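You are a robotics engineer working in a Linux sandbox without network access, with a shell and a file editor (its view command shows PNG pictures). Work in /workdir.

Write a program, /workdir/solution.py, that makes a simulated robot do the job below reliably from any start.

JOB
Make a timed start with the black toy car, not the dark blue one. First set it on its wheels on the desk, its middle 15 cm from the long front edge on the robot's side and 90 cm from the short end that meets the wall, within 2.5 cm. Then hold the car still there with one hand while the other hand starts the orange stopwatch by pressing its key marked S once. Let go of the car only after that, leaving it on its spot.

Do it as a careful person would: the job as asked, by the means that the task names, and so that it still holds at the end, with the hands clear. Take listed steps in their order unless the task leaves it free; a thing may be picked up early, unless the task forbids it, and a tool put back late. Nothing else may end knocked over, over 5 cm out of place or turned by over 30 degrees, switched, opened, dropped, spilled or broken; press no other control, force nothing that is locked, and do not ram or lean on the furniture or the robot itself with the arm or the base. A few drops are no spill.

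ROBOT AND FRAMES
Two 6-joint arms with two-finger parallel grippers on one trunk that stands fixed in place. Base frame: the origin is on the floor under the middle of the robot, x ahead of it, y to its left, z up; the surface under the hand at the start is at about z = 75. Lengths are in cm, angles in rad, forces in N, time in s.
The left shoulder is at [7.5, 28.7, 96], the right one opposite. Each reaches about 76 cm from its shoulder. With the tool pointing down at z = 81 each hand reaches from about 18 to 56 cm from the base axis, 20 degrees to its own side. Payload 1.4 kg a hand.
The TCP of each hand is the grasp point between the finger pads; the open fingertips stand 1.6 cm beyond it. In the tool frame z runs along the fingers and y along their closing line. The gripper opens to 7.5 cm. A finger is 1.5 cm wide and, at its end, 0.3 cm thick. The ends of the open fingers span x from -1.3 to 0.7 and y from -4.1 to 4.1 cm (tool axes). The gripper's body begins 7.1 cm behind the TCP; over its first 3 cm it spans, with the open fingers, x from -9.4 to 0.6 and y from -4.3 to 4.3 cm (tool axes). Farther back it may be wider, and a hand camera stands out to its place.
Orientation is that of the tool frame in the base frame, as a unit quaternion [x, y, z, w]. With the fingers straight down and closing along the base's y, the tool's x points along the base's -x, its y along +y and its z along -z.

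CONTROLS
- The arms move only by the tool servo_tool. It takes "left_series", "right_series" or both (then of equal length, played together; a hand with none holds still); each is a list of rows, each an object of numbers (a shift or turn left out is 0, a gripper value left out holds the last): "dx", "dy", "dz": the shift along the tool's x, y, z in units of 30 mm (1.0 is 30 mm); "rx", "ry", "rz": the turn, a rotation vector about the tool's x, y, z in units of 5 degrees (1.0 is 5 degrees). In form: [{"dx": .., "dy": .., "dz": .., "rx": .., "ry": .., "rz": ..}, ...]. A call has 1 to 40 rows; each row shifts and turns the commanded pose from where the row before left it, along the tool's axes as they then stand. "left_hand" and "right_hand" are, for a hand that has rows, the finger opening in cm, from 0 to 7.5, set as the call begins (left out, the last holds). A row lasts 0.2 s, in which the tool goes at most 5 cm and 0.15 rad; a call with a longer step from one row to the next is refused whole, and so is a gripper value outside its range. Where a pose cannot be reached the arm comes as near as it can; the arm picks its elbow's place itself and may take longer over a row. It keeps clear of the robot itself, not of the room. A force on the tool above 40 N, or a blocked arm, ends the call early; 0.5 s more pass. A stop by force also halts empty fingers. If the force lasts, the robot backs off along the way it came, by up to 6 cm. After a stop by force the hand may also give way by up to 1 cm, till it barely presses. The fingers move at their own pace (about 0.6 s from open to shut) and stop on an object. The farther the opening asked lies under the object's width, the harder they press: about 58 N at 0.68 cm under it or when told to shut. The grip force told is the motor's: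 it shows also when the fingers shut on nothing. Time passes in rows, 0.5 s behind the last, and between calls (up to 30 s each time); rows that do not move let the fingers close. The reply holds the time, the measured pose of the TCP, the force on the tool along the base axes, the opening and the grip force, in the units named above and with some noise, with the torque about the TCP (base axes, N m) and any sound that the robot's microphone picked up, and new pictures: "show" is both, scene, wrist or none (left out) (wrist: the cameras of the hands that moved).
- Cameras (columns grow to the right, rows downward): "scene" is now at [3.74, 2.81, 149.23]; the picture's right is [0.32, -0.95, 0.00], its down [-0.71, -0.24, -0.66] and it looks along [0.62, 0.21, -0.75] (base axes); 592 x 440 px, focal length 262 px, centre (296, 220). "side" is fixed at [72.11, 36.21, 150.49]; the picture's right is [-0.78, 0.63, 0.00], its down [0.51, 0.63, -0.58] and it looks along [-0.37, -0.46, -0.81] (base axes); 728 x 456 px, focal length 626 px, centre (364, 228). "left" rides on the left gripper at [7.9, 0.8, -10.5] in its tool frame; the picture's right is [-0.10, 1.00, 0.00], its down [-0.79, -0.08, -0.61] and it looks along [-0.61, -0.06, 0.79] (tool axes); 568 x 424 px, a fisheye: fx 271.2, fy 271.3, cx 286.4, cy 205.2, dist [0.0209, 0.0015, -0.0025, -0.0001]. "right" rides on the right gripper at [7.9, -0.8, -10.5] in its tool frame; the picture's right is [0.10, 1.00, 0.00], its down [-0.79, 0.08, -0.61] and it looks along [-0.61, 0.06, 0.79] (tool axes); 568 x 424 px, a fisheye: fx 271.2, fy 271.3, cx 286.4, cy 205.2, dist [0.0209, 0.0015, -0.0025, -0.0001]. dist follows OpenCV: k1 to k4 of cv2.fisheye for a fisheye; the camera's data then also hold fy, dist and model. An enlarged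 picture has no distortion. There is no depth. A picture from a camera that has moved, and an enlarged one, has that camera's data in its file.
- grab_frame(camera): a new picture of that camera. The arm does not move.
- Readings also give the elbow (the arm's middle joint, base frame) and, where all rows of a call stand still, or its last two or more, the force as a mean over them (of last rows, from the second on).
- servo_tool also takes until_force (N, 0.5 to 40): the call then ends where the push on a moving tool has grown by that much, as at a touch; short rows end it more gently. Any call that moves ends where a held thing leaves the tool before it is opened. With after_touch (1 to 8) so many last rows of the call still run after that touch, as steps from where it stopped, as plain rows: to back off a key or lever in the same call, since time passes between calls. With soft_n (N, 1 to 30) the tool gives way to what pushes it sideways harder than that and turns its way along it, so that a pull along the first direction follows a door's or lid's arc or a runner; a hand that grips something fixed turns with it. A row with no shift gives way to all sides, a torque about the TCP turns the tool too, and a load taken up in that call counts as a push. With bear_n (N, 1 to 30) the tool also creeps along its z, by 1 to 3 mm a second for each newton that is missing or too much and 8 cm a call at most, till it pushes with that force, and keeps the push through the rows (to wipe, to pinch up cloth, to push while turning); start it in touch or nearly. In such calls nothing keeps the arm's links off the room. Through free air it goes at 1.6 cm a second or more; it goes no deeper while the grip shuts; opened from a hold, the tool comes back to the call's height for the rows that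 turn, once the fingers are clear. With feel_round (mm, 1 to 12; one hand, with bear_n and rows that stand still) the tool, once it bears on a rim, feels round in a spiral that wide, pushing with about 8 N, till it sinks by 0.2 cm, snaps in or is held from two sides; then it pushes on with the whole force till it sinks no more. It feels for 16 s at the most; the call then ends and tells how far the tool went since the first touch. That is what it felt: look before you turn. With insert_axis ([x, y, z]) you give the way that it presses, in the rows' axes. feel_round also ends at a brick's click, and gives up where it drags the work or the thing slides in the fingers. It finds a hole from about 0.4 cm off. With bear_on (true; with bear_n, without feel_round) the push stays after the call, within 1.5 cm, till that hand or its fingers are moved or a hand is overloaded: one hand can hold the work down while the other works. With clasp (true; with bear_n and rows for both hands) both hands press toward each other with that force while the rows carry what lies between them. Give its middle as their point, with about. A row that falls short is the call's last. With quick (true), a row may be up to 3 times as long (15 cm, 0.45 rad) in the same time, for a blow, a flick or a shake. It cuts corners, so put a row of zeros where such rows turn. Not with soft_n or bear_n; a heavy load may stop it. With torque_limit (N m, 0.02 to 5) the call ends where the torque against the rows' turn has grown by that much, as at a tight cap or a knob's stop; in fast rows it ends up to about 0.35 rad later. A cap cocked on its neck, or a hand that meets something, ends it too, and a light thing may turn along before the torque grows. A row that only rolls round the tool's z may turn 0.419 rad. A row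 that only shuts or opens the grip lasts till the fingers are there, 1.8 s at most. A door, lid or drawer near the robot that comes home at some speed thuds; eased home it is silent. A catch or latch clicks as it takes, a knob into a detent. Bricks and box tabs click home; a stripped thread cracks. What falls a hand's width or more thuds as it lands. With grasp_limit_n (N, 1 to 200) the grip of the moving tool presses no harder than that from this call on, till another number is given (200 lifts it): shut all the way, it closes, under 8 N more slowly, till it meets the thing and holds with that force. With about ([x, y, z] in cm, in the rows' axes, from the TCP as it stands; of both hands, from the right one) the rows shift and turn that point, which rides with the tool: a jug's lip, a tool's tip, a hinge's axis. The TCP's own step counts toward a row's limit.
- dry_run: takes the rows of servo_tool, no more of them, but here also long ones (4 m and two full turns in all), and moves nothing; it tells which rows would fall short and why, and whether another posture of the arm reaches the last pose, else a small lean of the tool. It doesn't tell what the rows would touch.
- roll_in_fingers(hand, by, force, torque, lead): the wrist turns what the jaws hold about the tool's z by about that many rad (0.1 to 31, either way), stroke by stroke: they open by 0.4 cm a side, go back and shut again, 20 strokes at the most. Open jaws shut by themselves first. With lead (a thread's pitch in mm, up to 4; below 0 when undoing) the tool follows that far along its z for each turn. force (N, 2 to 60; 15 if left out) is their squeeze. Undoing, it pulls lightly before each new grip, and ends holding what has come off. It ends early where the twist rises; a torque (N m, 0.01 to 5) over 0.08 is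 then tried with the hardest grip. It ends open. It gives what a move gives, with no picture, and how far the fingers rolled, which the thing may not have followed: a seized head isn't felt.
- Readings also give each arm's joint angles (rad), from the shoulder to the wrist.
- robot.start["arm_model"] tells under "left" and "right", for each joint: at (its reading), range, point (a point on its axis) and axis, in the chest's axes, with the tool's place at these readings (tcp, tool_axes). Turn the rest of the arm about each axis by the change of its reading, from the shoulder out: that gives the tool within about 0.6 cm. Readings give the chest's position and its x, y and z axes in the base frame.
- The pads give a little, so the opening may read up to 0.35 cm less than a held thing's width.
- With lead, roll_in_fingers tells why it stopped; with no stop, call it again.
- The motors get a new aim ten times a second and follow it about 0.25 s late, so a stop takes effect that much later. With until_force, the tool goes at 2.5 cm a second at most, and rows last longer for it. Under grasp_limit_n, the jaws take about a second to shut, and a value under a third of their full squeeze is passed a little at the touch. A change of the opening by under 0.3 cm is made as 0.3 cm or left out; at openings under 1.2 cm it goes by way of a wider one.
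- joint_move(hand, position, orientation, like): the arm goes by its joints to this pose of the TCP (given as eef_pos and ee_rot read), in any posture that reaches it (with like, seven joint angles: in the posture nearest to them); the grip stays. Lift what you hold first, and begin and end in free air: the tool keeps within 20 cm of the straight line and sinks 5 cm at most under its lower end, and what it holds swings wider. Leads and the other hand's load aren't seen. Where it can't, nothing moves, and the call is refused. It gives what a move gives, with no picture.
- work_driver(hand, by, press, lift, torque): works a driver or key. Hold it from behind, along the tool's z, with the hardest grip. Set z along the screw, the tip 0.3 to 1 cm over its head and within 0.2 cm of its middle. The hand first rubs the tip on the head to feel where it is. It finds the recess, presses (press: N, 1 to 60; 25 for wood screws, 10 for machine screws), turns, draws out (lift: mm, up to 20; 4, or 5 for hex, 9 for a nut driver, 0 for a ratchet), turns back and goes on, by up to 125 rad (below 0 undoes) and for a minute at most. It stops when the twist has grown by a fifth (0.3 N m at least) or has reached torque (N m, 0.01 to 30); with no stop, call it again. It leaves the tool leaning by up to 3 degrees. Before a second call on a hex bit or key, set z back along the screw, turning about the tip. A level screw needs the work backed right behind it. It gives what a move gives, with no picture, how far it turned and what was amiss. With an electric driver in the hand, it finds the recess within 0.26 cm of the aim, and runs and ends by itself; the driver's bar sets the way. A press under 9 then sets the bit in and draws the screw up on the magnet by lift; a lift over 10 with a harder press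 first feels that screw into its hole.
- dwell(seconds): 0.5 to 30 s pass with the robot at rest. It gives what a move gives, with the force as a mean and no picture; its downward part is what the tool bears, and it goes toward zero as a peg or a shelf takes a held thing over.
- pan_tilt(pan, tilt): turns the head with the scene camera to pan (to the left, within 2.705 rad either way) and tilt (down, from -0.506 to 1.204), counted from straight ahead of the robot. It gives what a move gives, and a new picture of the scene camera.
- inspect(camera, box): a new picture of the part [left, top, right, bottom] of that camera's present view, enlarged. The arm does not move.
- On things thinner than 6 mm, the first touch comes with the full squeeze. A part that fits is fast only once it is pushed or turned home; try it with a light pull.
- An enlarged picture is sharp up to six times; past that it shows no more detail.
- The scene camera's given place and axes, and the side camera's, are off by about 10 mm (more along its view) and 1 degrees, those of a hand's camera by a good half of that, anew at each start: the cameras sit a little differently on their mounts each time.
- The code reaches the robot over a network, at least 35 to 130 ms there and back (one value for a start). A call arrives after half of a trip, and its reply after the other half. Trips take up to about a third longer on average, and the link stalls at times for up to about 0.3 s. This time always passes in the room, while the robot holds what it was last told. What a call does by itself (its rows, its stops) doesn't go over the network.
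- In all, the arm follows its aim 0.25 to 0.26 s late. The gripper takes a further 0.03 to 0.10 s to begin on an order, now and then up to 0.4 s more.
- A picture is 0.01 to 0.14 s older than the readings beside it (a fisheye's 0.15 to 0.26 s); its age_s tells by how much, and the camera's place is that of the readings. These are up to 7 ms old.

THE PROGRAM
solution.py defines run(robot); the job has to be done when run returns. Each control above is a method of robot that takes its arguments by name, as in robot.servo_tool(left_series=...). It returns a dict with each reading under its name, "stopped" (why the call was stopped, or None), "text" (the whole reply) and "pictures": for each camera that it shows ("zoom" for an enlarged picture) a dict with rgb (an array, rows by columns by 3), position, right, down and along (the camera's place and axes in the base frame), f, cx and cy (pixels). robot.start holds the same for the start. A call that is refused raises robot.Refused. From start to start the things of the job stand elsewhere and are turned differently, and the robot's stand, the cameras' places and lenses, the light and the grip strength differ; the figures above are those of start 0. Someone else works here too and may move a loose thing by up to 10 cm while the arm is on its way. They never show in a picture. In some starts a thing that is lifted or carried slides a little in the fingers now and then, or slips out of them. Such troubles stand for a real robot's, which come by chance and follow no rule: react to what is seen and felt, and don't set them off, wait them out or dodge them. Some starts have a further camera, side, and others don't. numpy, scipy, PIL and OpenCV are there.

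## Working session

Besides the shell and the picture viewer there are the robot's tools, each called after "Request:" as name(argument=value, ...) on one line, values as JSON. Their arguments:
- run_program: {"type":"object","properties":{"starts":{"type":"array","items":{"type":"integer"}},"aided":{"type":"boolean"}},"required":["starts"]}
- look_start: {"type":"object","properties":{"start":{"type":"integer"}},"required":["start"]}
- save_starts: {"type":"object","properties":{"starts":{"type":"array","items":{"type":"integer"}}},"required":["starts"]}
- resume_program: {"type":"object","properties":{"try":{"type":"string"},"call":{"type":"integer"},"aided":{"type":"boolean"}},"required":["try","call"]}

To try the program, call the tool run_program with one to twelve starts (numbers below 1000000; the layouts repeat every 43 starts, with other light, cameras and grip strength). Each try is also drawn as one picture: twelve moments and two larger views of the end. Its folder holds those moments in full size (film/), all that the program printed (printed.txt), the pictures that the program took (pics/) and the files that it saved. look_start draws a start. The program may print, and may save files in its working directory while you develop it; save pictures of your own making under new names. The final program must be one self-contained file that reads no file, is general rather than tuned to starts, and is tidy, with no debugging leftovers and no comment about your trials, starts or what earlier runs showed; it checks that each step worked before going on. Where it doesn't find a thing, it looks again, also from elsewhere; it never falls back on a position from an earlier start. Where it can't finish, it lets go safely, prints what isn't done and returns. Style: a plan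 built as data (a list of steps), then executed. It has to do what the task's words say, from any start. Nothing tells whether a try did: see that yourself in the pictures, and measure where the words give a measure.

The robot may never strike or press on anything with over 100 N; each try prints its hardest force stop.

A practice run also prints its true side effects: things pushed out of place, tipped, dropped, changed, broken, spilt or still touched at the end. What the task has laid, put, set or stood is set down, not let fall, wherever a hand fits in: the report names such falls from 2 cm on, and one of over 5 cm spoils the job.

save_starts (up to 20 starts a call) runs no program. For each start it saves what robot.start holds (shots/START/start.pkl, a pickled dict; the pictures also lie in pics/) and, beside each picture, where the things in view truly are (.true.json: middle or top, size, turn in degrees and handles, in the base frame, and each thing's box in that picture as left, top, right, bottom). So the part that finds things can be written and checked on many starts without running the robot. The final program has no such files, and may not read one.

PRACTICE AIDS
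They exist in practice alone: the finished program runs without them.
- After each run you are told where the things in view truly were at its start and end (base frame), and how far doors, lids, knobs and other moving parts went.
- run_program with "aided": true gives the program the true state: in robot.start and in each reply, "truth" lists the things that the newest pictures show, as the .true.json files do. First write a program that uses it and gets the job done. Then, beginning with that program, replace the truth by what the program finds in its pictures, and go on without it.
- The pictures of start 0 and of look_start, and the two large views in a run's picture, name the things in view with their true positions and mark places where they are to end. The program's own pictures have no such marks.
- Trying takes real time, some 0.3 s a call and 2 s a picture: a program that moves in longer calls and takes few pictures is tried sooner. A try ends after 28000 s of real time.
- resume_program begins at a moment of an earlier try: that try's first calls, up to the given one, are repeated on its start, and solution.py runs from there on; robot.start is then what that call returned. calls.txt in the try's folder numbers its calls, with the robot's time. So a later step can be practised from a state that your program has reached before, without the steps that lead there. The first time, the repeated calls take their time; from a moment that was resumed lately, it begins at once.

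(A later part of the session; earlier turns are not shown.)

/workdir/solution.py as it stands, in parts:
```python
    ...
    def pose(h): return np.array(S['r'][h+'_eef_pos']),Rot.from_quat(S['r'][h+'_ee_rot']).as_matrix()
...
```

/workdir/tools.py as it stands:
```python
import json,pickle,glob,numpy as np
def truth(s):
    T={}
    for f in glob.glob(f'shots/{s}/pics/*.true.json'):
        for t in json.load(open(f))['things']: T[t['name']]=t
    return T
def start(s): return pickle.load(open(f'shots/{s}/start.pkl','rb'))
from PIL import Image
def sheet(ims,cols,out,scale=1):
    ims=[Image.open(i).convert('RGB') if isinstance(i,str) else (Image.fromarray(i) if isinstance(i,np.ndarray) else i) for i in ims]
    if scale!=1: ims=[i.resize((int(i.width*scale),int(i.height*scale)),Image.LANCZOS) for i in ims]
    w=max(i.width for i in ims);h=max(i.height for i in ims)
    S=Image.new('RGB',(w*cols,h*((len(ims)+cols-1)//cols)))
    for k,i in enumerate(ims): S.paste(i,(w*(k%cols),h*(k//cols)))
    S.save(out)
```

Request:
run_program(starts=[7,14,18,30,15,20], aided=true)

```text
start 7: the program ran to its end; ended at 39 s after 32 calls; force stops 0; side effects: none; picture: runs/005_start7/film.png
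truly, at the start (base frame, cm): black toy car middle [65.7, -27.3, 76.2], turned -62.0 degrees; oak desk middle [62.9, -13.5, 37.5], turned 0.0 degrees; stopwatch start-stop key middle [41.2, 8.2, 76.8], slid to -0.0 (shut 0.0, open 0.2); stopwatch reset key middle [38.8, 8.2, 76.8], slid to -0.0 (shut 0.0, open 0.2); stopwatch middle [40.0, 10.0, 75.8], turned 0.0 degrees; microphone mute key middle [56.8, 10.5, 92.5], slid to -0.0 (shut 0.0, open 0.2); microphone head middle [56.8, 10.5, 87.0], turned to -0.0 degrees (shut 0.0, open 35.0); soft measuring tape middle [35.5, -49.2, 75.7], its own corners [[32.2, -48.9, 75.1], [35.4, -78.0, 75.0], [36.9, -78.2, 75.0], [32.2, -48.9, 76.7]], 57% lying open; portable drive middle [56.2, -13.7, 76.1], turned 79.0 degrees; desk microphone middle [56.8, 10.5, 80.0], turned 0.0 degrees; blue toy car middle [58.1, -3.7, 76.2], turned -101.0 degrees; top right desk drawer middle [47.3, 10.5, 61.4], slid to 0.0 (shut 0.0, open 40.0); kit leaflet middle [58.6, 26.0, 75.1], its own corners [[53.0, 18.9, 75.0], [63.5, 18.3, 75.1], [64.2, 33.1, 75.0], [53.7, 33.7, 75.0]], 100% lying open; clay tub lid middle [64.3, -50.0, 81.4], turned 0.0 degrees; thread middle [47.6, -59.8, 74.8]
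truly, at the end (base frame, cm): black toy car middle [65.7, -27.3, 76.2], turned -62.0 degrees; oak desk middle [62.9, -13.5, 37.5], turned 0.0 degrees; stopwatch start-stop key middle [41.2, 8.2, 76.8], slid to -0.0 (shut 0.0, open 0.2); black car rear right wheel middle [63.8, -25.8, 75.6], turned to 0.0 degrees (shut 0.0, open 360.0); black car front right wheel middle [65.9, -29.8, 75.6], turned to 0.0 degrees (shut 0.0, open 360.0); stopwatch reset key middle [38.8, 8.2, 76.8], slid to -0.0 (shut 0.0, open 0.2); stopwatch middle [40.0, 10.0, 75.8], turned 0.0 degrees; clear wrapper middle [74.9, -23.4, 75.0], its own corners [[73.2, -28.3, 75.0], [79.0, -26.7, 75.0], [76.7, -18.5, 75.0], [70.9, -20.2, 75.0]], 100% lying open; white string middle [72.1, -39.6, 75.1]; microphone head middle [56.8, 10.5, 87.0], turned to -0.0 degrees (shut 0.0, open 35.0); desk microphone middle [56.8, 10.5, 80.0], turned 0.0 degrees; portable drive middle [56.2, -13.7, 76.1], turned 79.0 degrees; microphone mute key middle [56.8, 10.5, 92.5], slid to -0.0 (shut 0.0, open 0.2); blue car rear right wheel middle [57.5, -1.3, 75.6], turned to 2.1 degrees (shut 0.0, open 360.0); blue toy car middle [58.1, -3.7, 76.2], turned -101.0 degrees; top right desk drawer middle [47.3, 10.5, 61.4], slid to 0.0 (shut 0.0, open 40.0)
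truly, parts that move: stopwatch start-stop key slides from 0 (shut) to 2 (open) mm: -0 at the start, -0 to -0 on the way, -0 at the end; stopwatch reset key slides from 0 (shut) to 2 (open) mm: -0 at the start, -0 to -0 on the way, -0 at the end; microphone mute key slides from 0 (shut) to 2 (open) mm: -0 at the start, -0 to -0 on the way, -0 at the end; microphone head turns from 0 (shut) to 35 (open) degrees: -0 at the start, -0 to -0 on the way, -0 at the end; top right desk drawer slides from 0 (shut) to 400 (open) mm: 0 at the start, 0 to 0 on the way, 0 at the end; blue car front right wheel turns from 0 (shut) to 360 (open) degrees: 2.1 at the start, 2.1 to 2.1 on the way, 2.1 at the end; black car front right wheel turns from 0 (shut) to 360 (open) degrees: 0 at the start, 0 to 0 on the way, 0 at the end; black car rear right wheel turns from 0 (shut) to 360 (open) degrees: 0 at the start, 0 to 0 on the way, 0 at the end

start 14: the program ran to its end; ended at 40 s after 32 calls; force stops 0; side effects: none; picture: runs/005_start14/film.png
truly, at the start (base frame, cm): black toy car middle [72.2, -23.5, 76.2], turned -62.0 degrees; oak desk middle [67.9, -13.5, 37.5], turned 0.0 degrees; stopwatch start-stop key middle [46.2, 8.2, 76.8], slid to -0.0 (shut 0.0, open 0.2); stopwatch reset key middle [43.8, 8.2, 76.8], slid to -0.0 (shut 0.0, open 0.2); stopwatch middle [45.0, 10.0, 75.8], turned 0.0 degrees; microphone mute key middle [61.8, 10.5, 92.5], slid to -0.0 (shut 0.0, open 0.2); microphone head middle [61.8, 10.5, 87.0], turned to -0.0 degrees (shut 0.0, open 35.0); desk microphone middle [61.8, 10.5, 80.0], turned 0.0 degrees; top right desk drawer middle [52.3, 10.5, 61.4], slid to 0.0 (shut 0.0, open 40.0); blue toy car middle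 [63.1, -3.7, 76.2], turned -101.0 degrees; kit leaflet middle [63.6, 26.0, 75.1], its own corners [[58.0, 18.9, 75.0], [68.5, 18.3, 75.1], [69.2, 33.1, 75.0], [58.7, 33.7, 75.0]], 100% lying open; portable drive middle [61.2, -13.7, 76.1], turned 79.0 degrees; soft measuring tape middle [40.5, -49.2, 75.7], its own corners [[37.2, -48.9, 75.1], [40.4, -78.0, 75.0], [41.9, -78.2, 75.0], [37.2, -48.9, 76.7]], 57% lying open; white bottle cap middle [72.5, 5.0, 76.0], turned 0.0 degrees
truly, at the end (base frame, cm): black toy car middle [72.2, -23.5, 76.2], turned -62.0 degrees; oak desk middle [67.9, -13.5, 37.5], turned 0.0 degrees; stopwatch start-stop key middle [46.2, 8.2, 76.8], slid to -0.0 (shut 0.0, open 0.2); stopwatch reset key middle [43.8, 8.2, 76.8], slid to -0.0 (shut 0.0, open 0.2); stopwatch middle [45.0, 10.0, 75.8], turned 0.0 degrees; black car rear right wheel middle [70.3, -22.0, 75.6], turned to 0.0 degrees (shut 0.0, open 360.0); black car front right wheel middle [72.4, -26.0, 75.6], turned to 0.0 degrees (shut 0.0, open 360.0); clear wrapper middle [79.9, -23.4, 75.0], its own corners [[78.2, -28.3, 75.0], [84.0, -26.7, 75.0], [81.7, -18.5, 75.0], [75.9, -20.2, 75.0]], 100% lying open; portable drive middle [61.2, -13.7, 76.1], turned 79.0 degrees; desk microphone middle [61.8, 10.5, 80.0], turned 0.0 degrees; microphone head middle [61.8, 10.5, 87.0], turned to -0.0 degrees (shut 0.0, open 35.0); white string middle [77.1, -39.6, 75.1]; microphone mute key middle [61.8, 10.5, 92.5], slid to -0.0 (shut 0.0, open 0.2); blue car rear right wheel middle [62.5, -1.3, 75.6], turned to 2.1 degrees (shut 0.0, open 360.0); blue car front right wheel middle [61.6, -5.8, 75.6], turned to 2.1 degrees (shut 0.0, open 360.0); top right desk drawer middle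 [52.3, 10.5, 61.4], slid to 0.0 (shut 0.0, open 40.0)
truly, parts that move: stopwatch start-stop key slides from 0 (shut) to 2 (open) mm: -0 at the start, -0 to -0 on the way, -0 at the end; stopwatch reset key slides from 0 (shut) to 2 (open) mm: -0 at the start, -0 to -0 on the way, -0 at the end; microphone mute key slides from 0 (shut) to 2 (open) mm: -0 at the start, -0 to -0 on the way, -0 at the end; microphone head turns from 0 (shut) to 35 (open) degrees: -0 at the start, -0 to -0 on the way, -0 at the end; top right desk drawer slides from 0 (shut) to 400 (open) mm: 0 at the start, 0 to 0 on the way, 0 at the end; black car rear right wheel turns from 0 (shut) to 360 (open) degrees: 0 at the start, 0 to 0 on the way, 0 at the end; black car front right wheel turns from 0 (shut) to 360 (open) degrees: 0 at the start, 0 to 0 on the way, 0 at the end; blue car front right wheel turns from 0 (shut) to 360 (open) degrees: 2.1 at the start, 2.1 to 2.1 on the way, 2.1 at the end

start 18: the program ran to its end; ended at 38 s after 32 calls; force stops 0; side effects: none; picture: runs/005_start18/film.png
truly, at the start (base frame, cm): black toy car middle [66.4, -13.4, 76.2], turned -62.0 degrees; oak desk middle [62.9, -8.5, 37.5], turned 0.0 degrees; stopwatch start-stop key middle [41.2, 13.2, 76.8], slid to -0.0 (shut 0.0, open 0.2); stopwatch reset key middle [38.8, 13.2, 76.8], slid to -0.0 (shut 0.0, open 0.2); stopwatch middle [40.0, 15.0, 75.8], turned 0.0 degrees; microphone mute key middle [56.8, 15.5, 92.5], slid to -0.0 (shut 0.0, open 0.2); microphone head middle [56.8, 15.5, 87.0], turned to -0.0 degrees (shut 0.0, open 35.0); desk microphone middle [56.8, 15.5, 80.0], turned 0.0 degrees; portable drive middle [56.2, -8.7, 76.1], turned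 79.0 degrees; soft measuring tape middle [35.5, -44.2, 75.7], its own corners [[32.2, -43.9, 75.1], [35.4, -73.0, 75.0], [36.9, -73.2, 75.0], [32.2, -43.9, 76.7]], 57% lying open; blue toy car middle [58.1, 1.3, 76.2], turned -101.0 degrees; top right desk drawer middle [47.3, 15.5, 61.4], slid to 0.0 (shut 0.0, open 40.0); kit leaflet middle [58.6, 31.0, 75.1], its own corners [[53.0, 23.9, 75.0], [63.5, 23.3, 75.1], [64.2, 38.1, 75.0], [53.7, 38.7, 75.0]], 100% lying open; white bottle cap middle [67.5, 10.0, 76.0], turned 0.0 degrees; clay tub lid middle [64.3, -45.0, 81.4], turned 0.0 degrees; clay tub middle [64.3, -45.0, 78.3], turned 0.0 degrees
truly, at the end (base frame, cm): black toy car middle [66.4, -13.4, 76.2], turned -62.0 degrees; oak desk middle [62.9, -8.5, 37.5], turned 0.0 degrees; stopwatch start-stop key middle [41.2, 13.2, 76.8], slid to -0.0 (shut 0.0, open 0.2); black car front right wheel middle [66.6, -15.9, 75.6], turned to 0.0 degrees (shut 0.0, open 360.0); black car rear right wheel middle [64.5, -11.9, 75.6], turned to 0.0 degrees (shut 0.0, open 360.0); stopwatch reset key middle [38.8, 13.2, 76.8], slid to -0.0 (shut 0.0, open 0.2); stopwatch middle [40.0, 15.0, 75.8], turned 0.0 degrees; clear wrapper middle [74.9, -18.4, 75.0], its own corners [[73.2, -23.3, 75.0], [79.0, -21.7, 75.0], [76.7, -13.5, 75.0], [70.9, -15.2, 75.0]], 100% lying open; portable drive middle [56.2, -8.7, 76.1], turned 79.0 degrees; microphone head middle [56.8, 15.5, 87.0], turned to -0.0 degrees (shut 0.0, open 35.0); blue car front right wheel middle [56.6, -0.8, 75.6], turned to 2.1 degrees (shut 0.0, open 360.0); desk microphone middle [56.8, 15.5, 80.0], turned 0.0 degrees; blue toy car middle [58.1, 1.3, 76.2], turned -101.0 degrees; microphone mute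 key middle [56.8, 15.5, 92.5], slid to -0.0 (shut 0.0, open 0.2); thread bobbin middle [78.1, 0.0, 75.9], turned 0.0 degrees; blue car rear right wheel middle [57.5, 3.7, 75.6], turned to 2.1 degrees (shut 0.0, open 360.0)
truly, parts that move: stopwatch start-stop key slides from 0 (shut) to 2 (open) mm: -0 at the start, -0 to -0 on the way, -0 at the end; stopwatch reset key slides from 0 (shut) to 2 (open) mm: -0 at the start, -0 to -0 on the way, -0 at the end; microphone mute key slides from 0 (shut) to 2 (open) mm: -0 at the start, -0 to -0 on the way, -0 at the end; microphone head turns from 0 (shut) to 35 (open) degrees: -0 at the start, -0 to -0 on the way, -0 at the end; top right desk drawer slides from 0 (shut) to 400 (open) mm: 0 at the start, 0 to 0 on the way, 0 at the end; blue car front right wheel turns from 0 (shut) to 360 (open) degrees: 2.1 at the start, 2.1 to 2.1 on the way, 2.1 at the end; blue car rear right wheel turns from 0 (shut) to 360 (open) degrees: 2.1 at the start, 2.1 to 2.1 on the way, 2.1 at the end; black car rear right wheel turns from 0 (shut) to 360 (open) degrees: 0 at the start, 0 to 0 on the way, 0 at the end

start 30: the program ran to its end; ended at 39 s after 32 calls; force stops 0; side effects: none; picture: runs/005_start30/film.png
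truly, at the start (base frame, cm): black toy car middle [74.3, -7.9, 76.2], turned -62.0 degrees; oak desk middle [62.9, -8.5, 37.5], turned 0.0 degrees; stopwatch start-stop key middle [41.2, 13.2, 76.8], slid to -0.0 (shut 0.0, open 0.2); stopwatch reset key middle [38.8, 13.2, 76.8], slid to -0.0 (shut 0.0, open 0.2); stopwatch middle [40.0, 15.0, 75.8], turned 0.0 degrees; microphone mute key middle [56.8, 15.5, 92.5], slid to -0.0 (shut 0.0, open 0.2); soft measuring tape middle [35.5, -44.2, 75.7], its own corners [[32.2, -43.9, 75.1], [35.4, -73.0, 75.0], [36.9, -73.2, 75.0], [32.2, -43.9, 76.7]], 57% lying open; microphone head middle [56.8, 15.5, 87.0], turned to -0.0 degrees (shut 0.0, open 35.0); desk microphone middle [56.8, 15.5, 80.0], turned 0.0 degrees; pen middle [32.5, -64.0, 75.5], turned 82.0 degrees; thread middle [47.6, -54.8, 74.8]; blue toy car middle [58.1, 1.3, 76.2], turned -101.0 degrees; portable drive middle [56.2, -8.7, 76.1], turned 79.0 degrees; top right desk drawer middle [47.3, 15.5, 61.4], slid to 0.0 (shut 0.0, open 40.0); kit leaflet middle [58.6, 31.0, 75.1], its own corners [[53.0, 23.9, 75.0], [63.5, 23.3, 75.1], [64.2, 38.1, 75.0], [53.7, 38.7, 75.0]], 100% lying open; white bottle cap middle [67.5, 10.0, 76.0], turned 0.0 degrees
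truly, at the end (base frame, cm): black toy car middle [74.3, -7.9, 76.2], turned -62.0 degrees; oak desk middle [62.9, -8.5, 37.5], turned 0.0 degrees; stopwatch start-stop key middle [41.2, 13.2, 76.8], slid to -0.0 (shut 0.0, open 0.2); black car front right wheel middle [74.5, -10.4, 75.6], turned to 0.0 degrees (shut 0.0, open 360.0); black car rear right wheel middle [72.4, -6.4, 75.6], turned to 0.0 degrees (shut 0.0, open 360.0); stopwatch reset key middle [38.8, 13.2, 76.8], slid to -0.0 (shut 0.0, open 0.2); stopwatch middle [40.0, 15.0, 75.8], turned 0.0 degrees; clear wrapper middle [74.9, -18.4, 75.0], its own corners [[73.2, -23.3, 75.0], [79.0, -21.7, 75.0], [76.7, -13.5, 75.0], [70.9, -15.2, 75.0]], 100% lying open; thread bobbin middle [78.1, 0.0, 75.9], turned 0.0 degrees; monitor power key middle [83.9, 2.0, 86.5], slid to -0.0 (shut 0.0, open 0.2); microphone head middle [56.8, 15.5, 87.0], turned to -0.0 degrees (shut 0.0, open 35.0); desk microphone middle [56.8, 15.5, 80.0], turned 0.0 degrees; portable drive middle [56.2, -8.7, 76.1], turned 79.0 degrees; microphone mute key middle [56.8, 15.5, 92.5], slid to -0.0 (shut 0.0, open 0.2); blue toy car middle [58.1, 1.3, 76.2], turned -101.0 degrees; blue car front right wheel middle [56.6, -0.8, 75.6], turned to 2.1 degrees (shut 0.0, open 360.0)
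truly, parts that move: stopwatch start-stop key slides from 0 (shut) to 2 (open) mm: -0 at the start, -0 to -0 on the way, -0 at the end; stopwatch reset key slides from 0 (shut) to 2 (open) mm: -0 at the start, -0 to -0 on the way, -0 at the end; microphone mute key slides from 0 (shut) to 2 (open) mm: -0 at the start, -0 to -0 on the way, -0 at the end; microphone head turns from 0 (shut) to 35 (open) degrees: -0 at the start, -0 to -0 on the way, -0 at the end; top right desk drawer slides from 0 (shut) to 400 (open) mm: 0 at the start, 0 to 0 on the way, 0 at the end; black car front right wheel turns from 0 (shut) to 360 (open) degrees: 0 at the start, 0 to 0 on the way, 0 at the end; blue car front right wheel turns from 0 (shut) to 360 (open) degrees: 2.1 at the start, 2.1 to 2.1 on the way, 2.1 at the end; blue car rear right wheel turns from 0 (shut) to 360 (open) degrees: 2.1 at the start, 2.1 to 2.1 on the way, 2.1 at the end

start 15: the program ran to its end; ended at 37 s after 32 calls; force stops 0; side effects: none; picture: runs/005_start15/film.png
truly, at the start (base frame, cm): black toy car middle [66.9, -11.8, 76.2], turned -62.0 degrees; oak desk middle [62.9, -18.5, 37.5], turned 0.0 degrees; stopwatch start-stop key middle [41.2, 3.2, 76.8], slid to -0.0 (shut 0.0, open 0.2); stopwatch reset key middle [38.8, 3.2, 76.8], slid to -0.0 (shut 0.0, open 0.2); stopwatch middle [40.0, 5.0, 75.8], turned 0.0 degrees; microphone mute key middle [56.8, 5.5, 92.5], slid to -0.0 (shut 0.0, open 0.2); microphone head middle [56.8, 5.5, 87.0], turned to -0.0 degrees (shut 0.0, open 35.0); portable drive middle [56.2, -18.7, 76.1], turned 79.0 degrees; desk microphone middle [56.8, 5.5, 80.0], turned 0.0 degrees; blue toy car middle [58.1, -8.7,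 76.2], turned -101.0 degrees; kit leaflet middle [58.6, 21.0, 75.1], its own corners [[53.0, 13.9, 75.0], [63.5, 13.3, 75.1], [64.2, 28.1, 75.0], [53.7, 28.7, 75.0]], 100% lying open; top right desk drawer middle [47.3, 5.5, 61.4], slid to 0.0 (shut 0.0, open 40.0); soft measuring tape middle [35.5, -54.2, 75.7], its own corners [[32.2, -53.9, 75.1], [35.4, -83.0, 75.0], [36.9, -83.2, 75.0], [32.2, -53.9, 76.7]], 57% lying open
truly, at the end (base frame, cm): black toy car middle [66.9, -11.8, 76.2], turned -62.0 degrees; oak desk middle [62.9, -18.5, 37.5], turned 0.0 degrees; stopwatch start-stop key middle [41.2, 3.2, 76.8], slid to -0.0 (shut 0.0, open 0.2); stopwatch reset key middle [38.8, 3.2, 76.8], slid to -0.0 (shut 0.0, open 0.2); black car rear right wheel middle [65.0, -10.3, 75.6], turned to 0.0 degrees (shut 0.0, open 360.0); stopwatch middle [40.0, 5.0, 75.8], turned 0.0 degrees; black car rear left wheel middle [66.7, -9.3, 75.6], turned to 0.0 degrees (shut 0.0, open 360.0); black car front right wheel middle [67.1, -14.3, 75.6], turned to 0.0 degrees (shut 0.0, open 360.0); black car front left wheel middle [68.9, -13.4, 75.6], turned to 0.0 degrees (shut 0.0, open 360.0); blue car front left wheel middle [58.6, -11.2, 75.6], turned to 2.1 degrees (shut 0.0, open 360.0); blue toy car middle [58.1, -8.7, 76.2], turned -101.0 degrees; blue car rear left wheel middle [59.5, -6.7, 75.6], turned to 2.1 degrees (shut 0.0, open 360.0); blue car front right wheel middle [56.6, -10.8, 75.6], turned to 2.1 degrees (shut 0.0, open 360.0); blue car rear right wheel middle [57.5, -6.3, 75.6], turned to 2.1 degrees (shut 0.0, open 360.0); portable drive middle [56.2, -18.7, 76.1], turned 79.0 degrees; white bottle cap middle [67.5, 0.0, 76.0], turned 0.0 degrees
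truly, parts that move: stopwatch start-stop key slides from 0 (shut) to 2 (open) mm: -0 at the start, -0 to -0 on the way, -0 at the end; stopwatch reset key slides from 0 (shut) to 2 (open) mm: -0 at the start, -0 to -0 on the way, -0 at the end; microphone mute key slides from 0 (shut) to 2 (open) mm: -0 at the start, -0 to -0 on the way, -0 at the end; microphone head turns from 0 (shut) to 35 (open) degrees: -0 at the start, -0 to -0 on the way, -0 at the end; top right desk drawer slides from 0 (shut) to 400 (open) mm: 0 at the start, 0 to 0 on the way, 0 at the end; black car rear left wheel turns from 0 (shut) to 360 (open) degrees: 0 at the start, 0 to 0 on the way, 0 at the end; black car front left wheel turns from 0 (shut) to 360 (open) degrees: 0 at the start, 0 to 0 on the way, 0 at the end; blue car front right wheel turns from 0 (shut) to 360 (open) degrees: 2.1 at the start, 2.1 to 2.1 on the way, 2.1 at the end

start 20: the program ran to its end; ended at 39 s after 32 calls; force stops 0; side effects: none; picture: runs/005_start20/film.png
truly, at the start (base frame, cm): black toy car middle [76.3, -12.6, 76.2], turned -62.0 degrees; oak desk middle [67.9, -13.5, 37.5], turned 0.0 degrees; stopwatch start-stop key middle [46.2, 8.2, 76.8], slid to -0.0 (shut 0.0, open 0.2); stopwatch reset key middle [43.8, 8.2, 76.8], slid to -0.0 (shut 0.0, open 0.2); stopwatch middle [45.0, 10.0, 75.8], turned 0.0 degrees; portable drive middle [61.2, -13.7, 76.1], turned 79.0 degrees; blue toy car middle [63.1, -3.7, 76.2], turned -101.0 degrees; microphone mute key middle [61.8, 10.5, 92.5], slid to -0.0 (shut 0.0, open 0.2); microphone head middle [61.8, 10.5, 87.0], turned to -0.0 degrees (shut 0.0, open 35.0); soft measuring tape middle [40.5, -49.2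, 75.7], its own corners [[37.2, -48.9, 75.1], [40.4, -78.0, 75.0], [41.9, -78.2, 75.0], [37.2, -48.9, 76.7]], 57% lying open; desk microphone middle [61.8, 10.5, 80.0], turned 0.0 degrees; top right desk drawer middle [52.3, 10.5, 61.4], slid to 0.0 (shut 0.0, open 40.0); white bottle cap middle [72.5, 5.0, 76.0], turned 0.0 degrees
truly, at the end (base frame, cm): black toy car middle [76.3, -12.6, 76.2], turned -62.0 degrees; oak desk middle [67.9, -13.5, 37.5], turned 0.0 degrees; stopwatch start-stop key middle [46.2, 8.2, 76.8], slid to -0.0 (shut 0.0, open 0.2); stopwatch reset key middle [43.8, 8.2, 76.8], slid to -0.0 (shut 0.0, open 0.2); black car front right wheel middle [76.5, -15.1, 75.6], turned to 0.0 degrees (shut 0.0, open 360.0); black car rear right wheel middle [74.4, -11.1, 75.6], turned to 0.0 degrees (shut 0.0, open 360.0); stopwatch middle [45.0, 10.0, 75.8], turned 0.0 degrees; thread bobbin middle [83.1, -5.0, 75.9], turned 0.0 degrees; clear wrapper middle [79.9, -23.4, 75.0], its own corners [[78.2, -28.3, 75.0], [84.0, -26.7, 75.0], [81.7, -18.5, 75.0], [75.9, -20.2, 75.0]], 100% lying open; portable drive middle [61.2, -13.7, 76.1], turned 79.0 degrees; microphone head middle [61.8, 10.5, 87.0], turned to -0.0 degrees (shut 0.0, open 35.0); blue toy car middle [63.1, -3.7, 76.2], turned -101.0 degrees; desk microphone middle [61.8, 10.5, 80.0], turned 0.0 degrees; blue car front right wheel middle [61.6, -5.8, 75.6], turned to 2.1 degrees (shut 0.0, open 360.0); monitor power key middle [88.9, -3.0, 86.5], slid to -0.0 (shut 0.0, open 0.2); blue car rear right wheel middle [62.5, -1.3, 75.6], turned to 2.1 degrees (shut 0.0, open 360.0)
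truly, parts that move: stopwatch start-stop key slides from 0 (shut) to 2 (open) mm: -0 at the start, -0 to -0 on the way, -0 at the end; stopwatch reset key slides from 0 (shut) to 2 (open) mm: -0 at the start, -0 to -0 on the way, -0 at the end; microphone mute key slides from 0 (shut) to 2 (open) mm: -0 at the start, -0 to -0 on the way, -0 at the end; microphone head turns from 0 (shut) to 35 (open) degrees: -0 at the start, -0 to -0 on the way, -0 at the end; top right desk drawer slides from 0 (shut) to 400 (open) mm: 0 at the start, 0 to 0 on the way, 0 at the end; blue car front right wheel turns from 0 (shut) to 360 (open) degrees: 2.1 at the start, 2.1 to 2.1 on the way, 2.1 at the end; blue car rear right wheel turns from 0 (shut) to 360 (open) degrees: 2.1 at the start, 2.1 to 2.1 on the way, 2.1 at the end; black car rear right wheel turns from 0 (shut) to 360 (open) degrees: 0 at the start, 0 to 0 on the way, 0 at the end
```

```bash
cd /workdir; ls runs/005_start7; cat >> tools.py <<'E'
def log(run):
    return pickle.load(open(f'runs/{run}/log.pkl','rb'))
def pic(r): return list(r['pictures'].values())[0]
E
python3 -c "
from tools import *
ims=[]
for s in [7,14,30]:
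    L=dict(log(f'005_start{s}'))
    ims+=[pic(L[n])['rgb'] for n in ['l','zcar','car4','zgoal']]
sheet(ims,4,'v/a.png',0.8)
"
```

```text
calls.txt
film
film.png
log.pkl
pics
printed.txt
solution.py
```

View /workdir/v/a.png

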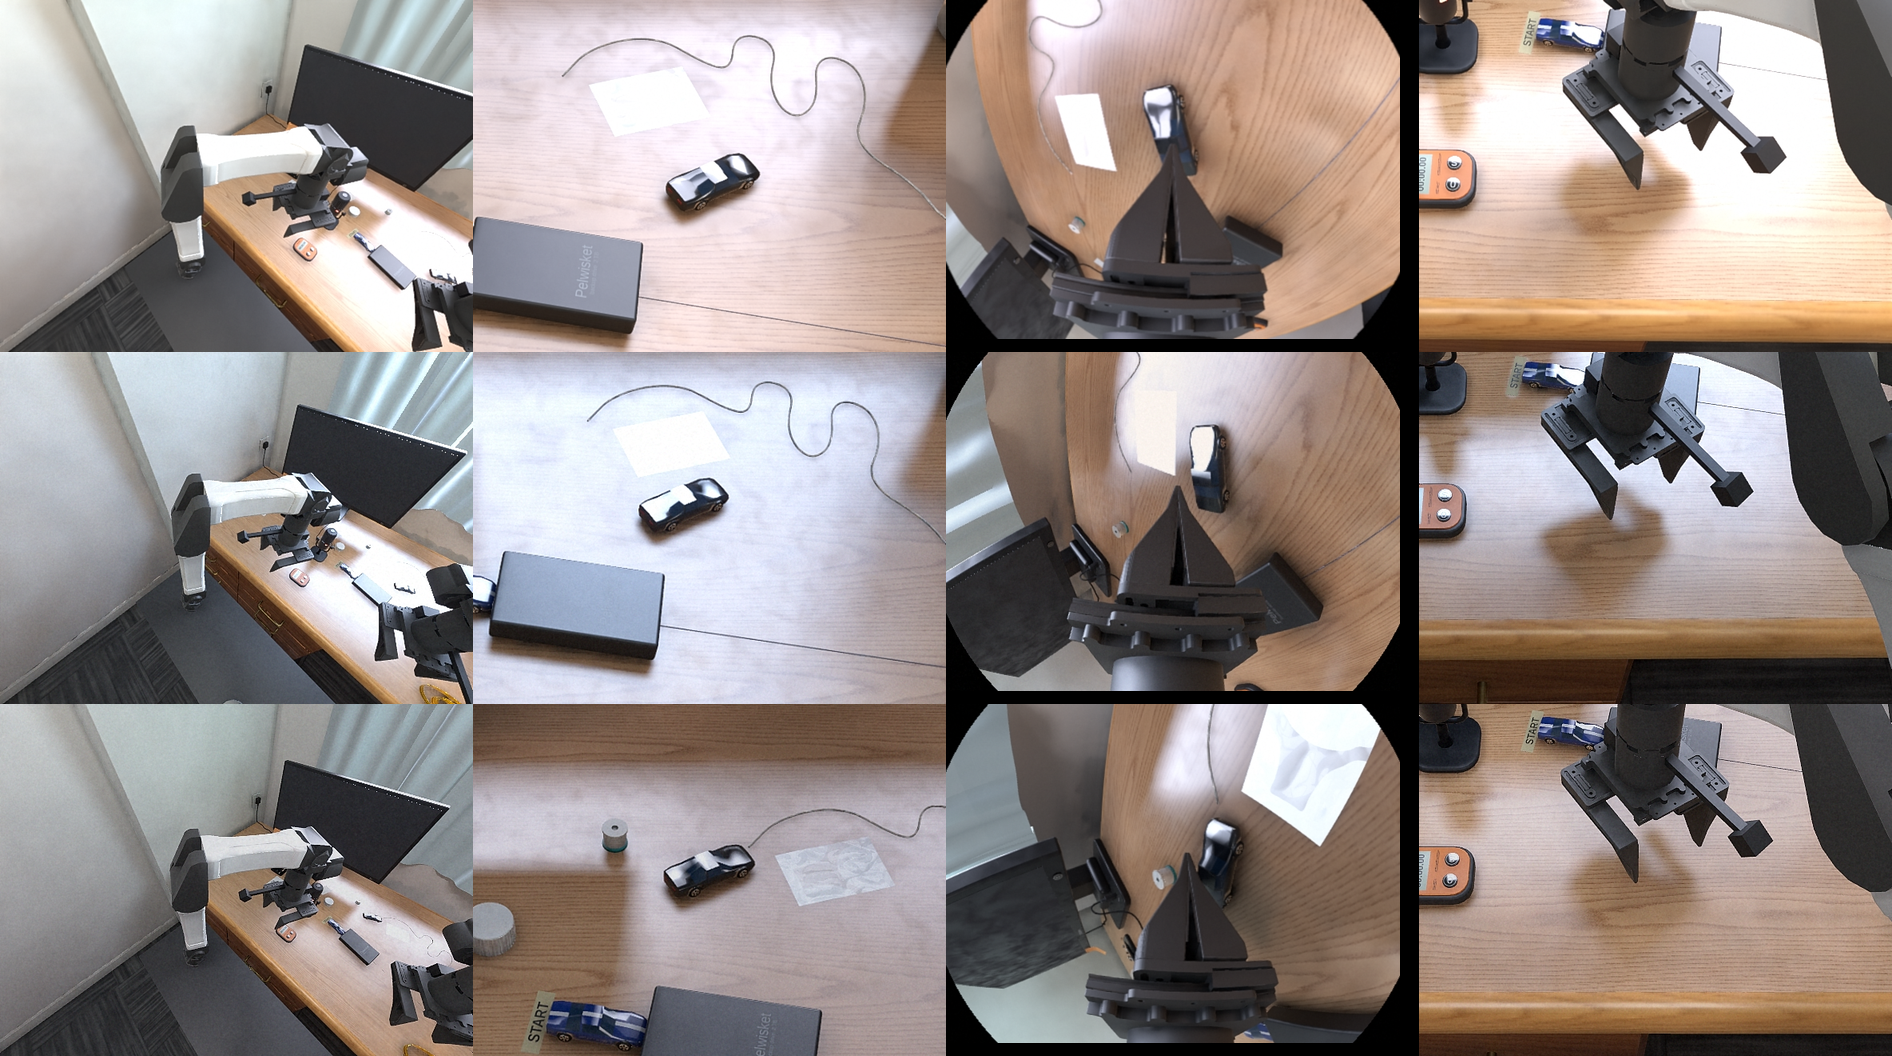

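```bash
cd /workdir; mkdir -p src; cat > src/a_base.py <<'E'
import cv2
import numpy as np
from scipy import ndimage
from scipy.optimize import least_squares, minimize
from scipy.spatial.transform import Rotation

DESK_Z = 75.0
DESK_DEPTH, DESK_LENGTH = 75.7, 183.0
SPOT_FROM_FRONT, SPOT_FROM_WALL_END, SPOT_TOLERANCE = 15.0, 90.0, 2.5
UP = np.array([0.0, 0.0, 1.0])


class Unfinished(Exception):
    """A step of the job could not be done."""


# ---------------------------------------------------------------- geometry

def turn(vector):
    return Rotation.from_rotvec(vector).as_matrix()


def turn_vector(matrix):
    return Rotation.from_matrix(matrix).as_rotvec()


def heading(angle):
    return np.array([np.cos(angle), np.sin(angle)])


def unit(v):
    return v / np.maximum(np.linalg.norm(v, axis=-1, keepdims=True), 1e-9)


def above_desk(xy, height=0.0):
    xy = np.asarray(xy, float)
    return np.concatenate([xy, np.full(xy.shape[:-1] + (1,), DESK_Z + height)], -1)


def placed(points, pose):
    """A thing's own points (z from the desk up) for its pose (x, y, yaw)."""
    return np.asarray(points, float) @ turn(pose[2] * UP).T + above_desk(pose[:2])


class View:
    """A picture and the camera that took it."""

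    def __init__(self, picture):
        self.rgb = np.ascontiguousarray(picture["rgb"], np.uint8)
        self.place = np.array(picture["position"], float)
        axes = np.column_stack([picture["right"], picture["down"], picture["along"]])
        self.axes = Rotation.from_matrix(axes).as_matrix()
        self.focal = np.array([picture["f"], picture.get("fy", picture["f"])], float)
        self.centre = np.array([picture["cx"], picture["cy"]], float) - 0.5
        self.dist = np.array(picture["dist"], float) if picture.get("model") == "fisheye" else None

    def at(self, place, axes):
        other = copy.copy(self)
        other.place, other.axes = place, axes
        return other

    def nudged(self, change):
        """The camera turned by change[:3] and shifted by change[3:], in its own axes."""
        return self.at(self.place + self.axes @ change[3:6], self.axes @ turn(change[:3]))

    def _bend(self, angle):
        return 1 + sum(k * angle ** (2 * i + 2) for i, k in enumerate(self.dist))

    def project(self, points):
        v = (np.asarray(points, float) - self.place) @ self.axes
        if self.dist is None:
            flat = v[..., :2] / np.maximum(v[..., 2:], 1e-3)
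        else:
            angle = np.arctan2(np.linalg.norm(v[..., :2], axis=-1, keepdims=True), v[..., 2:])
            angle = np.minimum(angle, 1.6)
            flat = unit(v[..., :2]) * angle * self._bend(angle)
        return flat * self.focal + self.centre

    def rays(self, pixels):
        flat = (np.asarray(pixels, float) - self.centre) / self.focal
        if self.dist is None:
            v = np.concatenate([flat, np.ones_like(flat[..., :1])], -1)
        else:
            angle = bent = np.linalg.norm(flat, axis=-1, keepdims=True)
            for _ in range(5):
                angle = bent / self._bend(angle)
            v = np.concatenate([unit(flat) * np.sin(angle), np.cos(angle)], -1)
        return unit(v) @ self.axes.T

    def hit(self, pixels, height=0.0):
        """Where the pixels' rays meet the level plane that high over the desk."""
        ray = self.rays(pixels)
        return self.place + ray * (DESK_Z + height - self.place[2]) / np.minimum(ray[..., 2:], -1e-3)

    def shows(self, pixels, margin=2):
        rows, cols = self.rgb.shape[:2]
        seen = np.all((pixels >= margin) & (pixels <= np.array([cols, rows]) - 1 - margin), -1)
        if self.dist is not None:
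            seen &= np.linalg.norm((pixels - self.centre) / self.focal, axis=-1) < 1.03
        return seen

    def sample(self, points, image=None):
        """The picture at a 2-D array of points, and which of them it shows."""
        pixels = np.clip(self.project(points), -1e4, 1e4).astype(np.float32)
        image = self.rgb if image is None else image
        values = cv2.remap(image.astype(np.float32), pixels, None, cv2.INTER_LINEAR,
                           borderMode=cv2.BORDER_REPLICATE)
        return values, self.shows(pixels)


class Grid:
    """A raster on the desk: rows run along the base's x, columns along its y."""

    def __init__(self, low, high, cell):
        self.low, self.cell = np.array(low, float), cell
        self.shape = tuple(np.round((np.array(high) - self.low) / cell).astype(int))

    def xy(self, index):
        return self.low + np.asarray(index, float) * self.cell

    def index(self, xy):
        return (np.asarray(xy, float)[..., :2] - self.low) / self.cell

    def points(self, height=0.0):
        return above_desk(self.xy(np.moveaxis(np.indices(self.shape), 0, -1)), height)


def blur(image, sigma):
    return cv2.GaussianBlur(np.asarray(image, np.float32), (0, 0), sigma)


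def disc(radius):
    return cv2.getStructuringElement(cv2.MORPH_ELLIPSE, (2 * int(radius) + 1,) * 2)
E
sed -i '1i import copy\n' src/a_base.py
cat > t1.py <<'E'
from tools import *
exec(open('src/a_base.py').read())
ims=[]
g=Grid([10,-125],[115,100],0.25)
for s in [7,20]:
    L=dict(log(f'005_start{s}'))
    for n in 'lmr':
        im,ok=View(pic(L[n])).sample(g.points()); ims.append((im*ok[...,None]).astype(np.uint8)[::-1,::-1])
sheet([ims[i] for i in (0,3,1,4,2,5)],2,'v/a.png')
E
python3 t1.py
```

```text
(no output)
```

View /workdir/v/a.png

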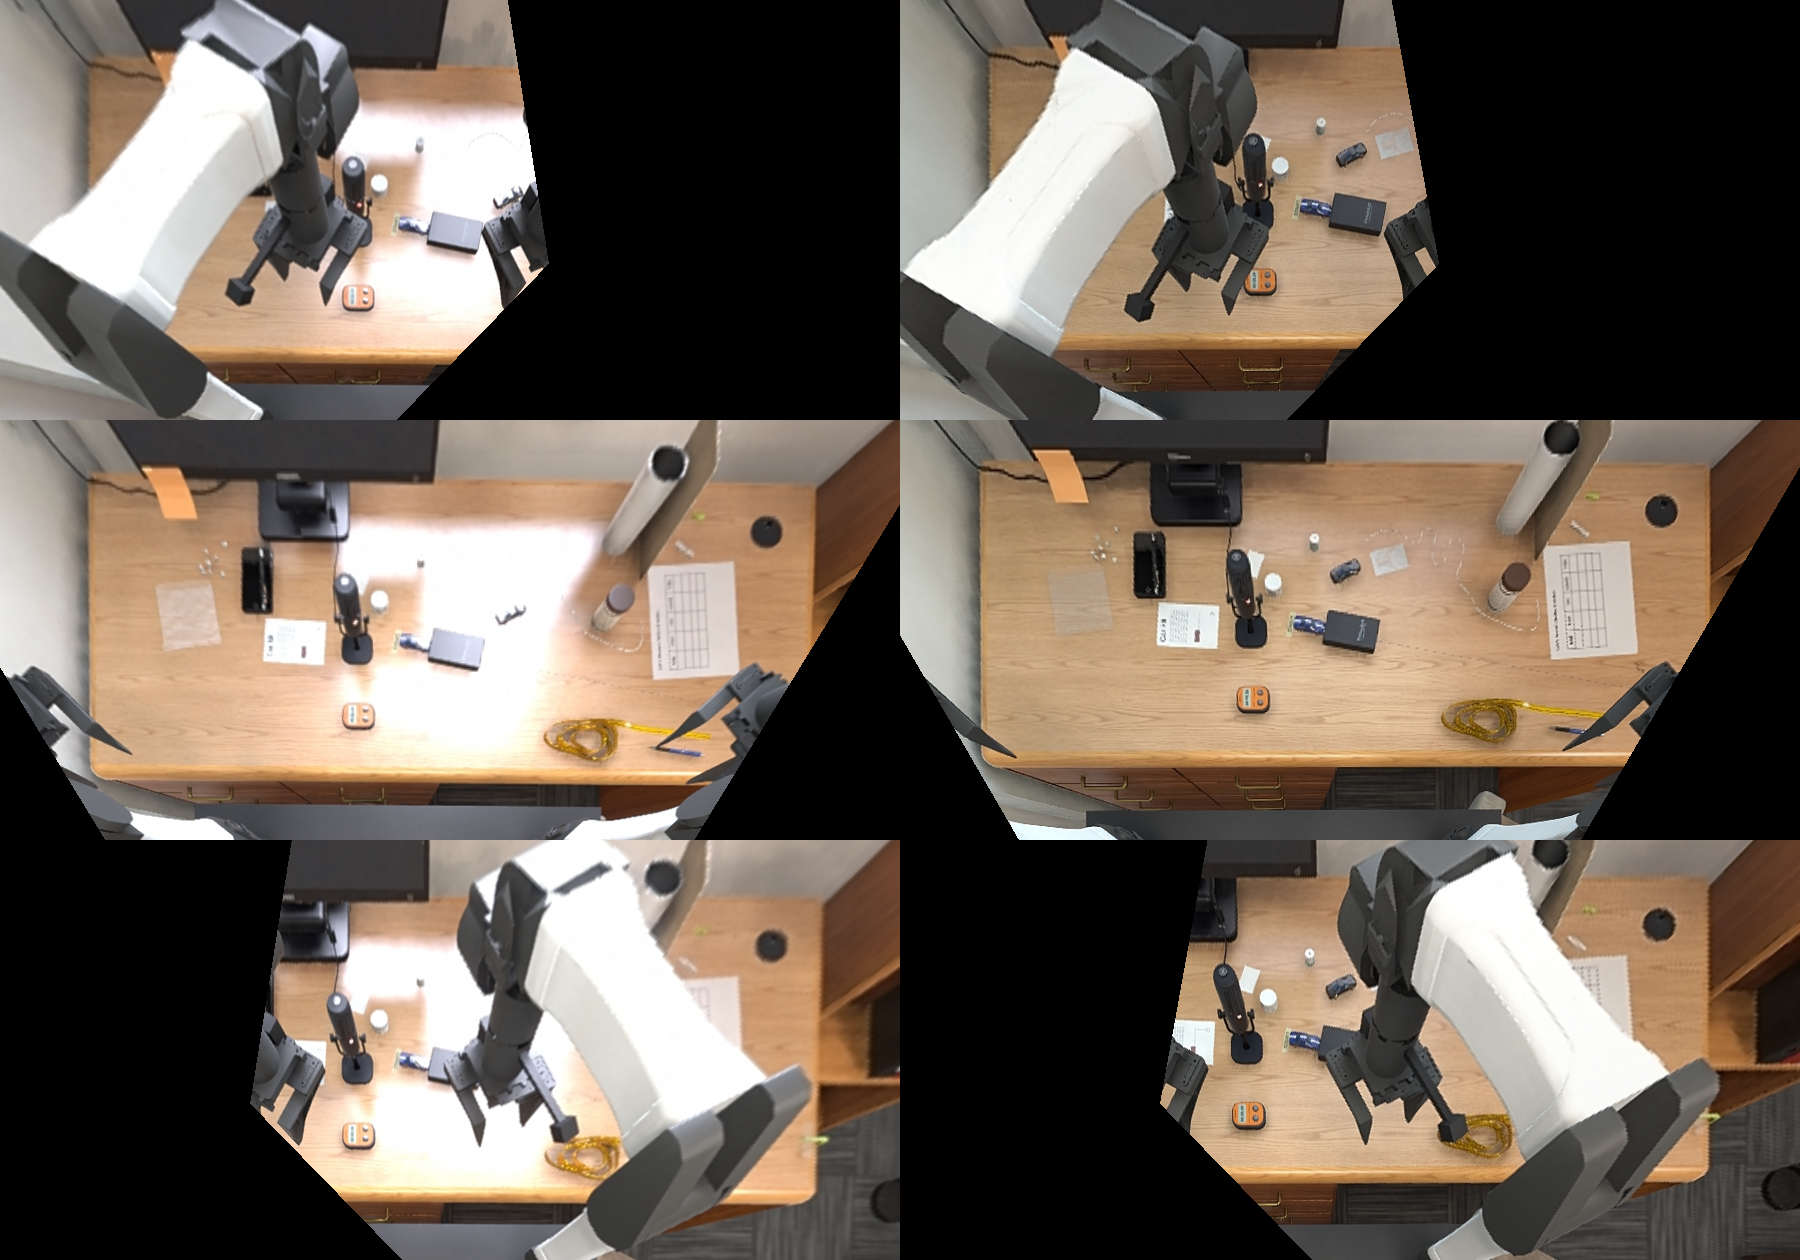

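```bash
cd /workdir; cat > src/b_desk.py <<'E'


# ---------------------------------------------------------------- the desk

EDGE_INWARD = {"front": 0.0, "back": np.pi, "wall": -np.pi / 2, "free": np.pi / 2}
FRONT_NOSE = 0.35  # seen from above, the rounded front edge stands out by this much


def edge_strength(view, edge, base, inward, along, across):
    """How much a strip of the picture, sampled across a line, looks like that edge of the desk."""
    n = heading(inward)
    xy = base + along[:, None, None] * heading(inward + np.pi / 2) + across[None, :, None] * n
    rgb, seen = view.sample(above_desk(xy))
    rgb = cv2.blur(rgb, (1, 5))
    cell = across[1] - across[0]
    reach = int(round(1.2 / cell))
    red = rgb[..., 0]
    warmth = (red - rgb[..., 2]) / (rgb.sum(-1) + 30)
    inner, outer = np.roll(red, -reach, 1), np.roll(red, reach, 1)
    usable = np.roll(seen, reach, 1) & np.roll(seen, -reach, 1) & (np.roll(warmth, -reach, 1) > 0.05)
    usable &= inner > 0.55 * np.median(view.rgb[..., 0])
    if edge in ("back", "wall"):
        level, usable = 12 * warmth, usable & (outer > 0.5 * inner)
    else:
        level = 3 * red / (inner + 10) if False else red / 70
    slope = ndimage.gaussian_filter1d(level, 0.3 / cell, axis=1, order=1) / cell
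    usable[:, :reach] = usable[:, -reach:] = False
    return np.maximum(slope, 0) * usable, xy


def trace_edge(views, edge, base, inward, half_length, half_width, swing):
    """The strongest straight edge near a guess: its line and, for each view, its pixels."""
    along = np.arange(-half_length, half_length, 0.5)
    across = np.arange(-half_width, half_width, 0.25)
    best = (0.0, base, inward)
    for angle in inward + np.arange(-swing, swing, 0.4 / half_length):
        strength = [edge_strength(v, edge, base, angle, along[::2], across)[0] for v in views]
        score = ndimage.gaussian_filter1d(np.minimum(strength, 1.0).sum((0, 1)), 1.0)
        if score.max() > best[0]:
            best = (score.max(), base + across[score.argmax()] * heading(angle), angle)
    pixels = []
    for view in views:
        strength, xy = edge_strength(view, edge, best[1], best[2], along, np.arange(-2.6, 2.6, 0.05))
        peak = strength.argmax(1)
        rows = np.flatnonzero((strength.max(1) > 0.25) & (np.abs(peak - 52) < 26))
        pixels.append(view.project(above_desk(xy[rows, peak[rows]])))
    return best[1], best[2], pixels


class Desk:
    """The desk's outline, and the head camera's mounting error that makes it a level rectangle."""

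    def __init__(self, views):
        front, yaw, traces = trace_edge(views, "front", np.array([32.0, 0.0]), 0.0, 80, 22, 0.26)
        ahead, left = heading(yaw), heading(yaw + np.pi / 2)
        middle = front + ahead * DESK_DEPTH / 2
        traces = {"front": traces}
        wall, _, traces["wall"] = trace_edge(views, "wall", middle + 85 * left, yaw - np.pi / 2, 34, 35, 0.08)
        traces["back"] = trace_edge(views, "back", wall + ahead * DESK_DEPTH / 2 - left * DESK_LENGTH / 2,
                                    yaw + np.pi, 88, 10, 0.06)[2]
        traces["free"] = trace_edge(views, "free", wall - left * DESK_LENGTH, yaw + np.pi / 2, 34, 12, 0.08)[2]

        def gaps(p):
            out = {}
            for edge, per_view in traces.items():
                xy = np.vstack([v.nudged(p).hit(px)[:, :2] for v, px in zip(views, per_view)])
                offset = {"front": FRONT_NOSE, "back": p[9], "wall": 0.0, "free": p[10]}[edge]
                out[edge] = (xy - p[6:8]) @ heading(p[8] + EDGE_INWARD[edge]) + offset
            return out

        def misfit(p, scale):
            gap = np.concatenate(list(gaps(p).values()))
            return np.r_[np.sign(gap) * scale * np.sqrt(np.log1p((gap / scale) ** 2)) / 0.4,
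                         p[:3] / 0.017, p[3:6] / 1.0, (p[9:] - [DESK_DEPTH, DESK_LENGTH]) / 0.3]

        p = np.r_[np.zeros(6), wall - ahead * DESK_DEPTH / 2, yaw, DESK_DEPTH, DESK_LENGTH]
        for scale in (2.0, 0.2):
            p = least_squares(misfit, p, args=(scale,), x_scale="jac", max_nfev=30).x
        self.mount, self.corner, self.yaw = p[:6], p[6:8], p[8]
        support = {edge: int((np.abs(gap) < 0.35).sum()) for edge, gap in gaps(p).items()}
        self.dbg = support, {e: len(g) for e, g in gaps(p).items()}, p, traces  #DBG
        self.trusted = (min(support.values()) >= 30 and np.abs(p[:3]).max() < 0.07
                        and np.abs(p[3:6]).max() < 4.5)
        self.spot = self.point(SPOT_FROM_FRONT, SPOT_FROM_WALL_END)

    def point(self, from_front, from_wall_end):
        return self.corner + from_front * heading(self.yaw) + from_wall_end * heading(self.yaw - np.pi / 2)

    def measure(self, xy):
        """Distances from the front edge and from the wall end."""
        d = np.asarray(xy)[..., :2] - self.corner
        return np.stack([d @ heading(self.yaw), d @ heading(self.yaw - np.pi / 2)], -1)
E
sed -i 's|level = 3 \* red / (inner + 10) if False else red / 70|level = red / 70|' src/b_desk.py
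cat >> tools.py <<'E'
def load_src(g):
    exec(''.join(open(f).read() for f in sorted(glob.glob('src/*.py'))),g)
np.set_printoptions(precision=2,suppress=True,linewidth=200)
E
cat > t1.py <<'E'
from tools import *
import time
load_src(globals())
for s in [7,14,18,30,15,20]:
    LL=log(f'005_start{s}');L=dict(LL)
    views=[View(pic(L[n])) for n in 'lmr']
    t=time.time();d=Desk(views);print(s,'%.1fs'%(time.time()-t),d.dbg[:2],np.degrees(d.mount[:3]),d.dbg[2][3:])
    # true camera from truth boxes
    O=[]
    for n,r in LL:
        if n in('l','m','r','tile','zcar','zwatch'):
            v=View(pic(r))
            for t in r['truth']:
                b=t.get('box')
                if b and min(b)>0 and b[2]<590 and b[3]<438 and any(k in t['name'] for k in ['key','wheel','bobbin','cap','stopwatch','drive','lid']):
                    O.append((v,t['centre'],np.array([b[0]+b[2],b[1]+b[3]])/2-.5,t['name']))
    T=truth(s)['oak desk']; c=np.array(T['centre'][:2])+[-37.85,91.5]
    E=[(n,d.measure(v.nudged(d.mount).hit(px,P[2]-75))-(np.array(P[:2])-c)*[1,-1]) for v,P,px,n in O if v.focal[0]>500]
    D={}
    for n,e in E: D.setdefault(n,[]).append(e)
    print('   ',*[(n[:14]+str(np.mean(e,0))) for n,e in D.items() if 'wheel' not in n and 'mic' not in n])
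E
python3 t1.py
```

```text
7 1.2s ({'front': 536, 'wall': 162, 'back': 255, 'free': 134}, {'front': 551, 'wall': 188, 'back': 296, 'free': 134}) [-0.73  0.52  0.01] [ -0.18  -1.18  -1.29  25.33  77.66  -0.01  76.01 182.61]
   
14 1.6s ({'front': 483, 'wall': 122, 'back': 175, 'free': 104}, {'front': 550, 'wall': 155, 'back': 291, 'free': 105}) [-1.21 -0.46 -2.17] [ -1.6   -1.31  -1.03  27.51  80.97   0.05  76.47 182.66]
   
18 1.3s ({'front': 344, 'wall': 125, 'back': 229, 'free': 199}, {'front': 364, 'wall': 131, 'back': 279, 'free': 204}) [ 0.64  0.92 -0.54] [ -0.36  -1.31  -0.87  24.79  83.18   0.01  75.57 182.96]
   
30 1.6s ({'front': 568, 'wall': 118, 'back': 328, 'free': 142}, {'front': 587, 'wall': 151, 'back': 386, 'free': 142}) [-0.36 -0.32 -0.51] [  0.06   0.25  -1.39  23.85  83.51   0.01  75.49 182.61]
   
15 1.5s ({'front': 568, 'wall': 89, 'back': 269, 'free': 112}, {'front': 578, 'wall': 137, 'back': 304, 'free': 117}) [-0.67 -0.21 -0.2 ] [ -0.51   0.69  -0.74  22.94  73.34   0.02  75.93 182.8 ]
   
20 1.4s ({'front': 594, 'wall': 76, 'back': 218, 'free': 180}, {'front': 597, 'wall': 129, 'back': 275, 'free': 183}) [ 0.17 -0.12 -0.85] [  0.12  -0.66   0.68  28.12  78.6    0.02  75.9  182.67]
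   
```

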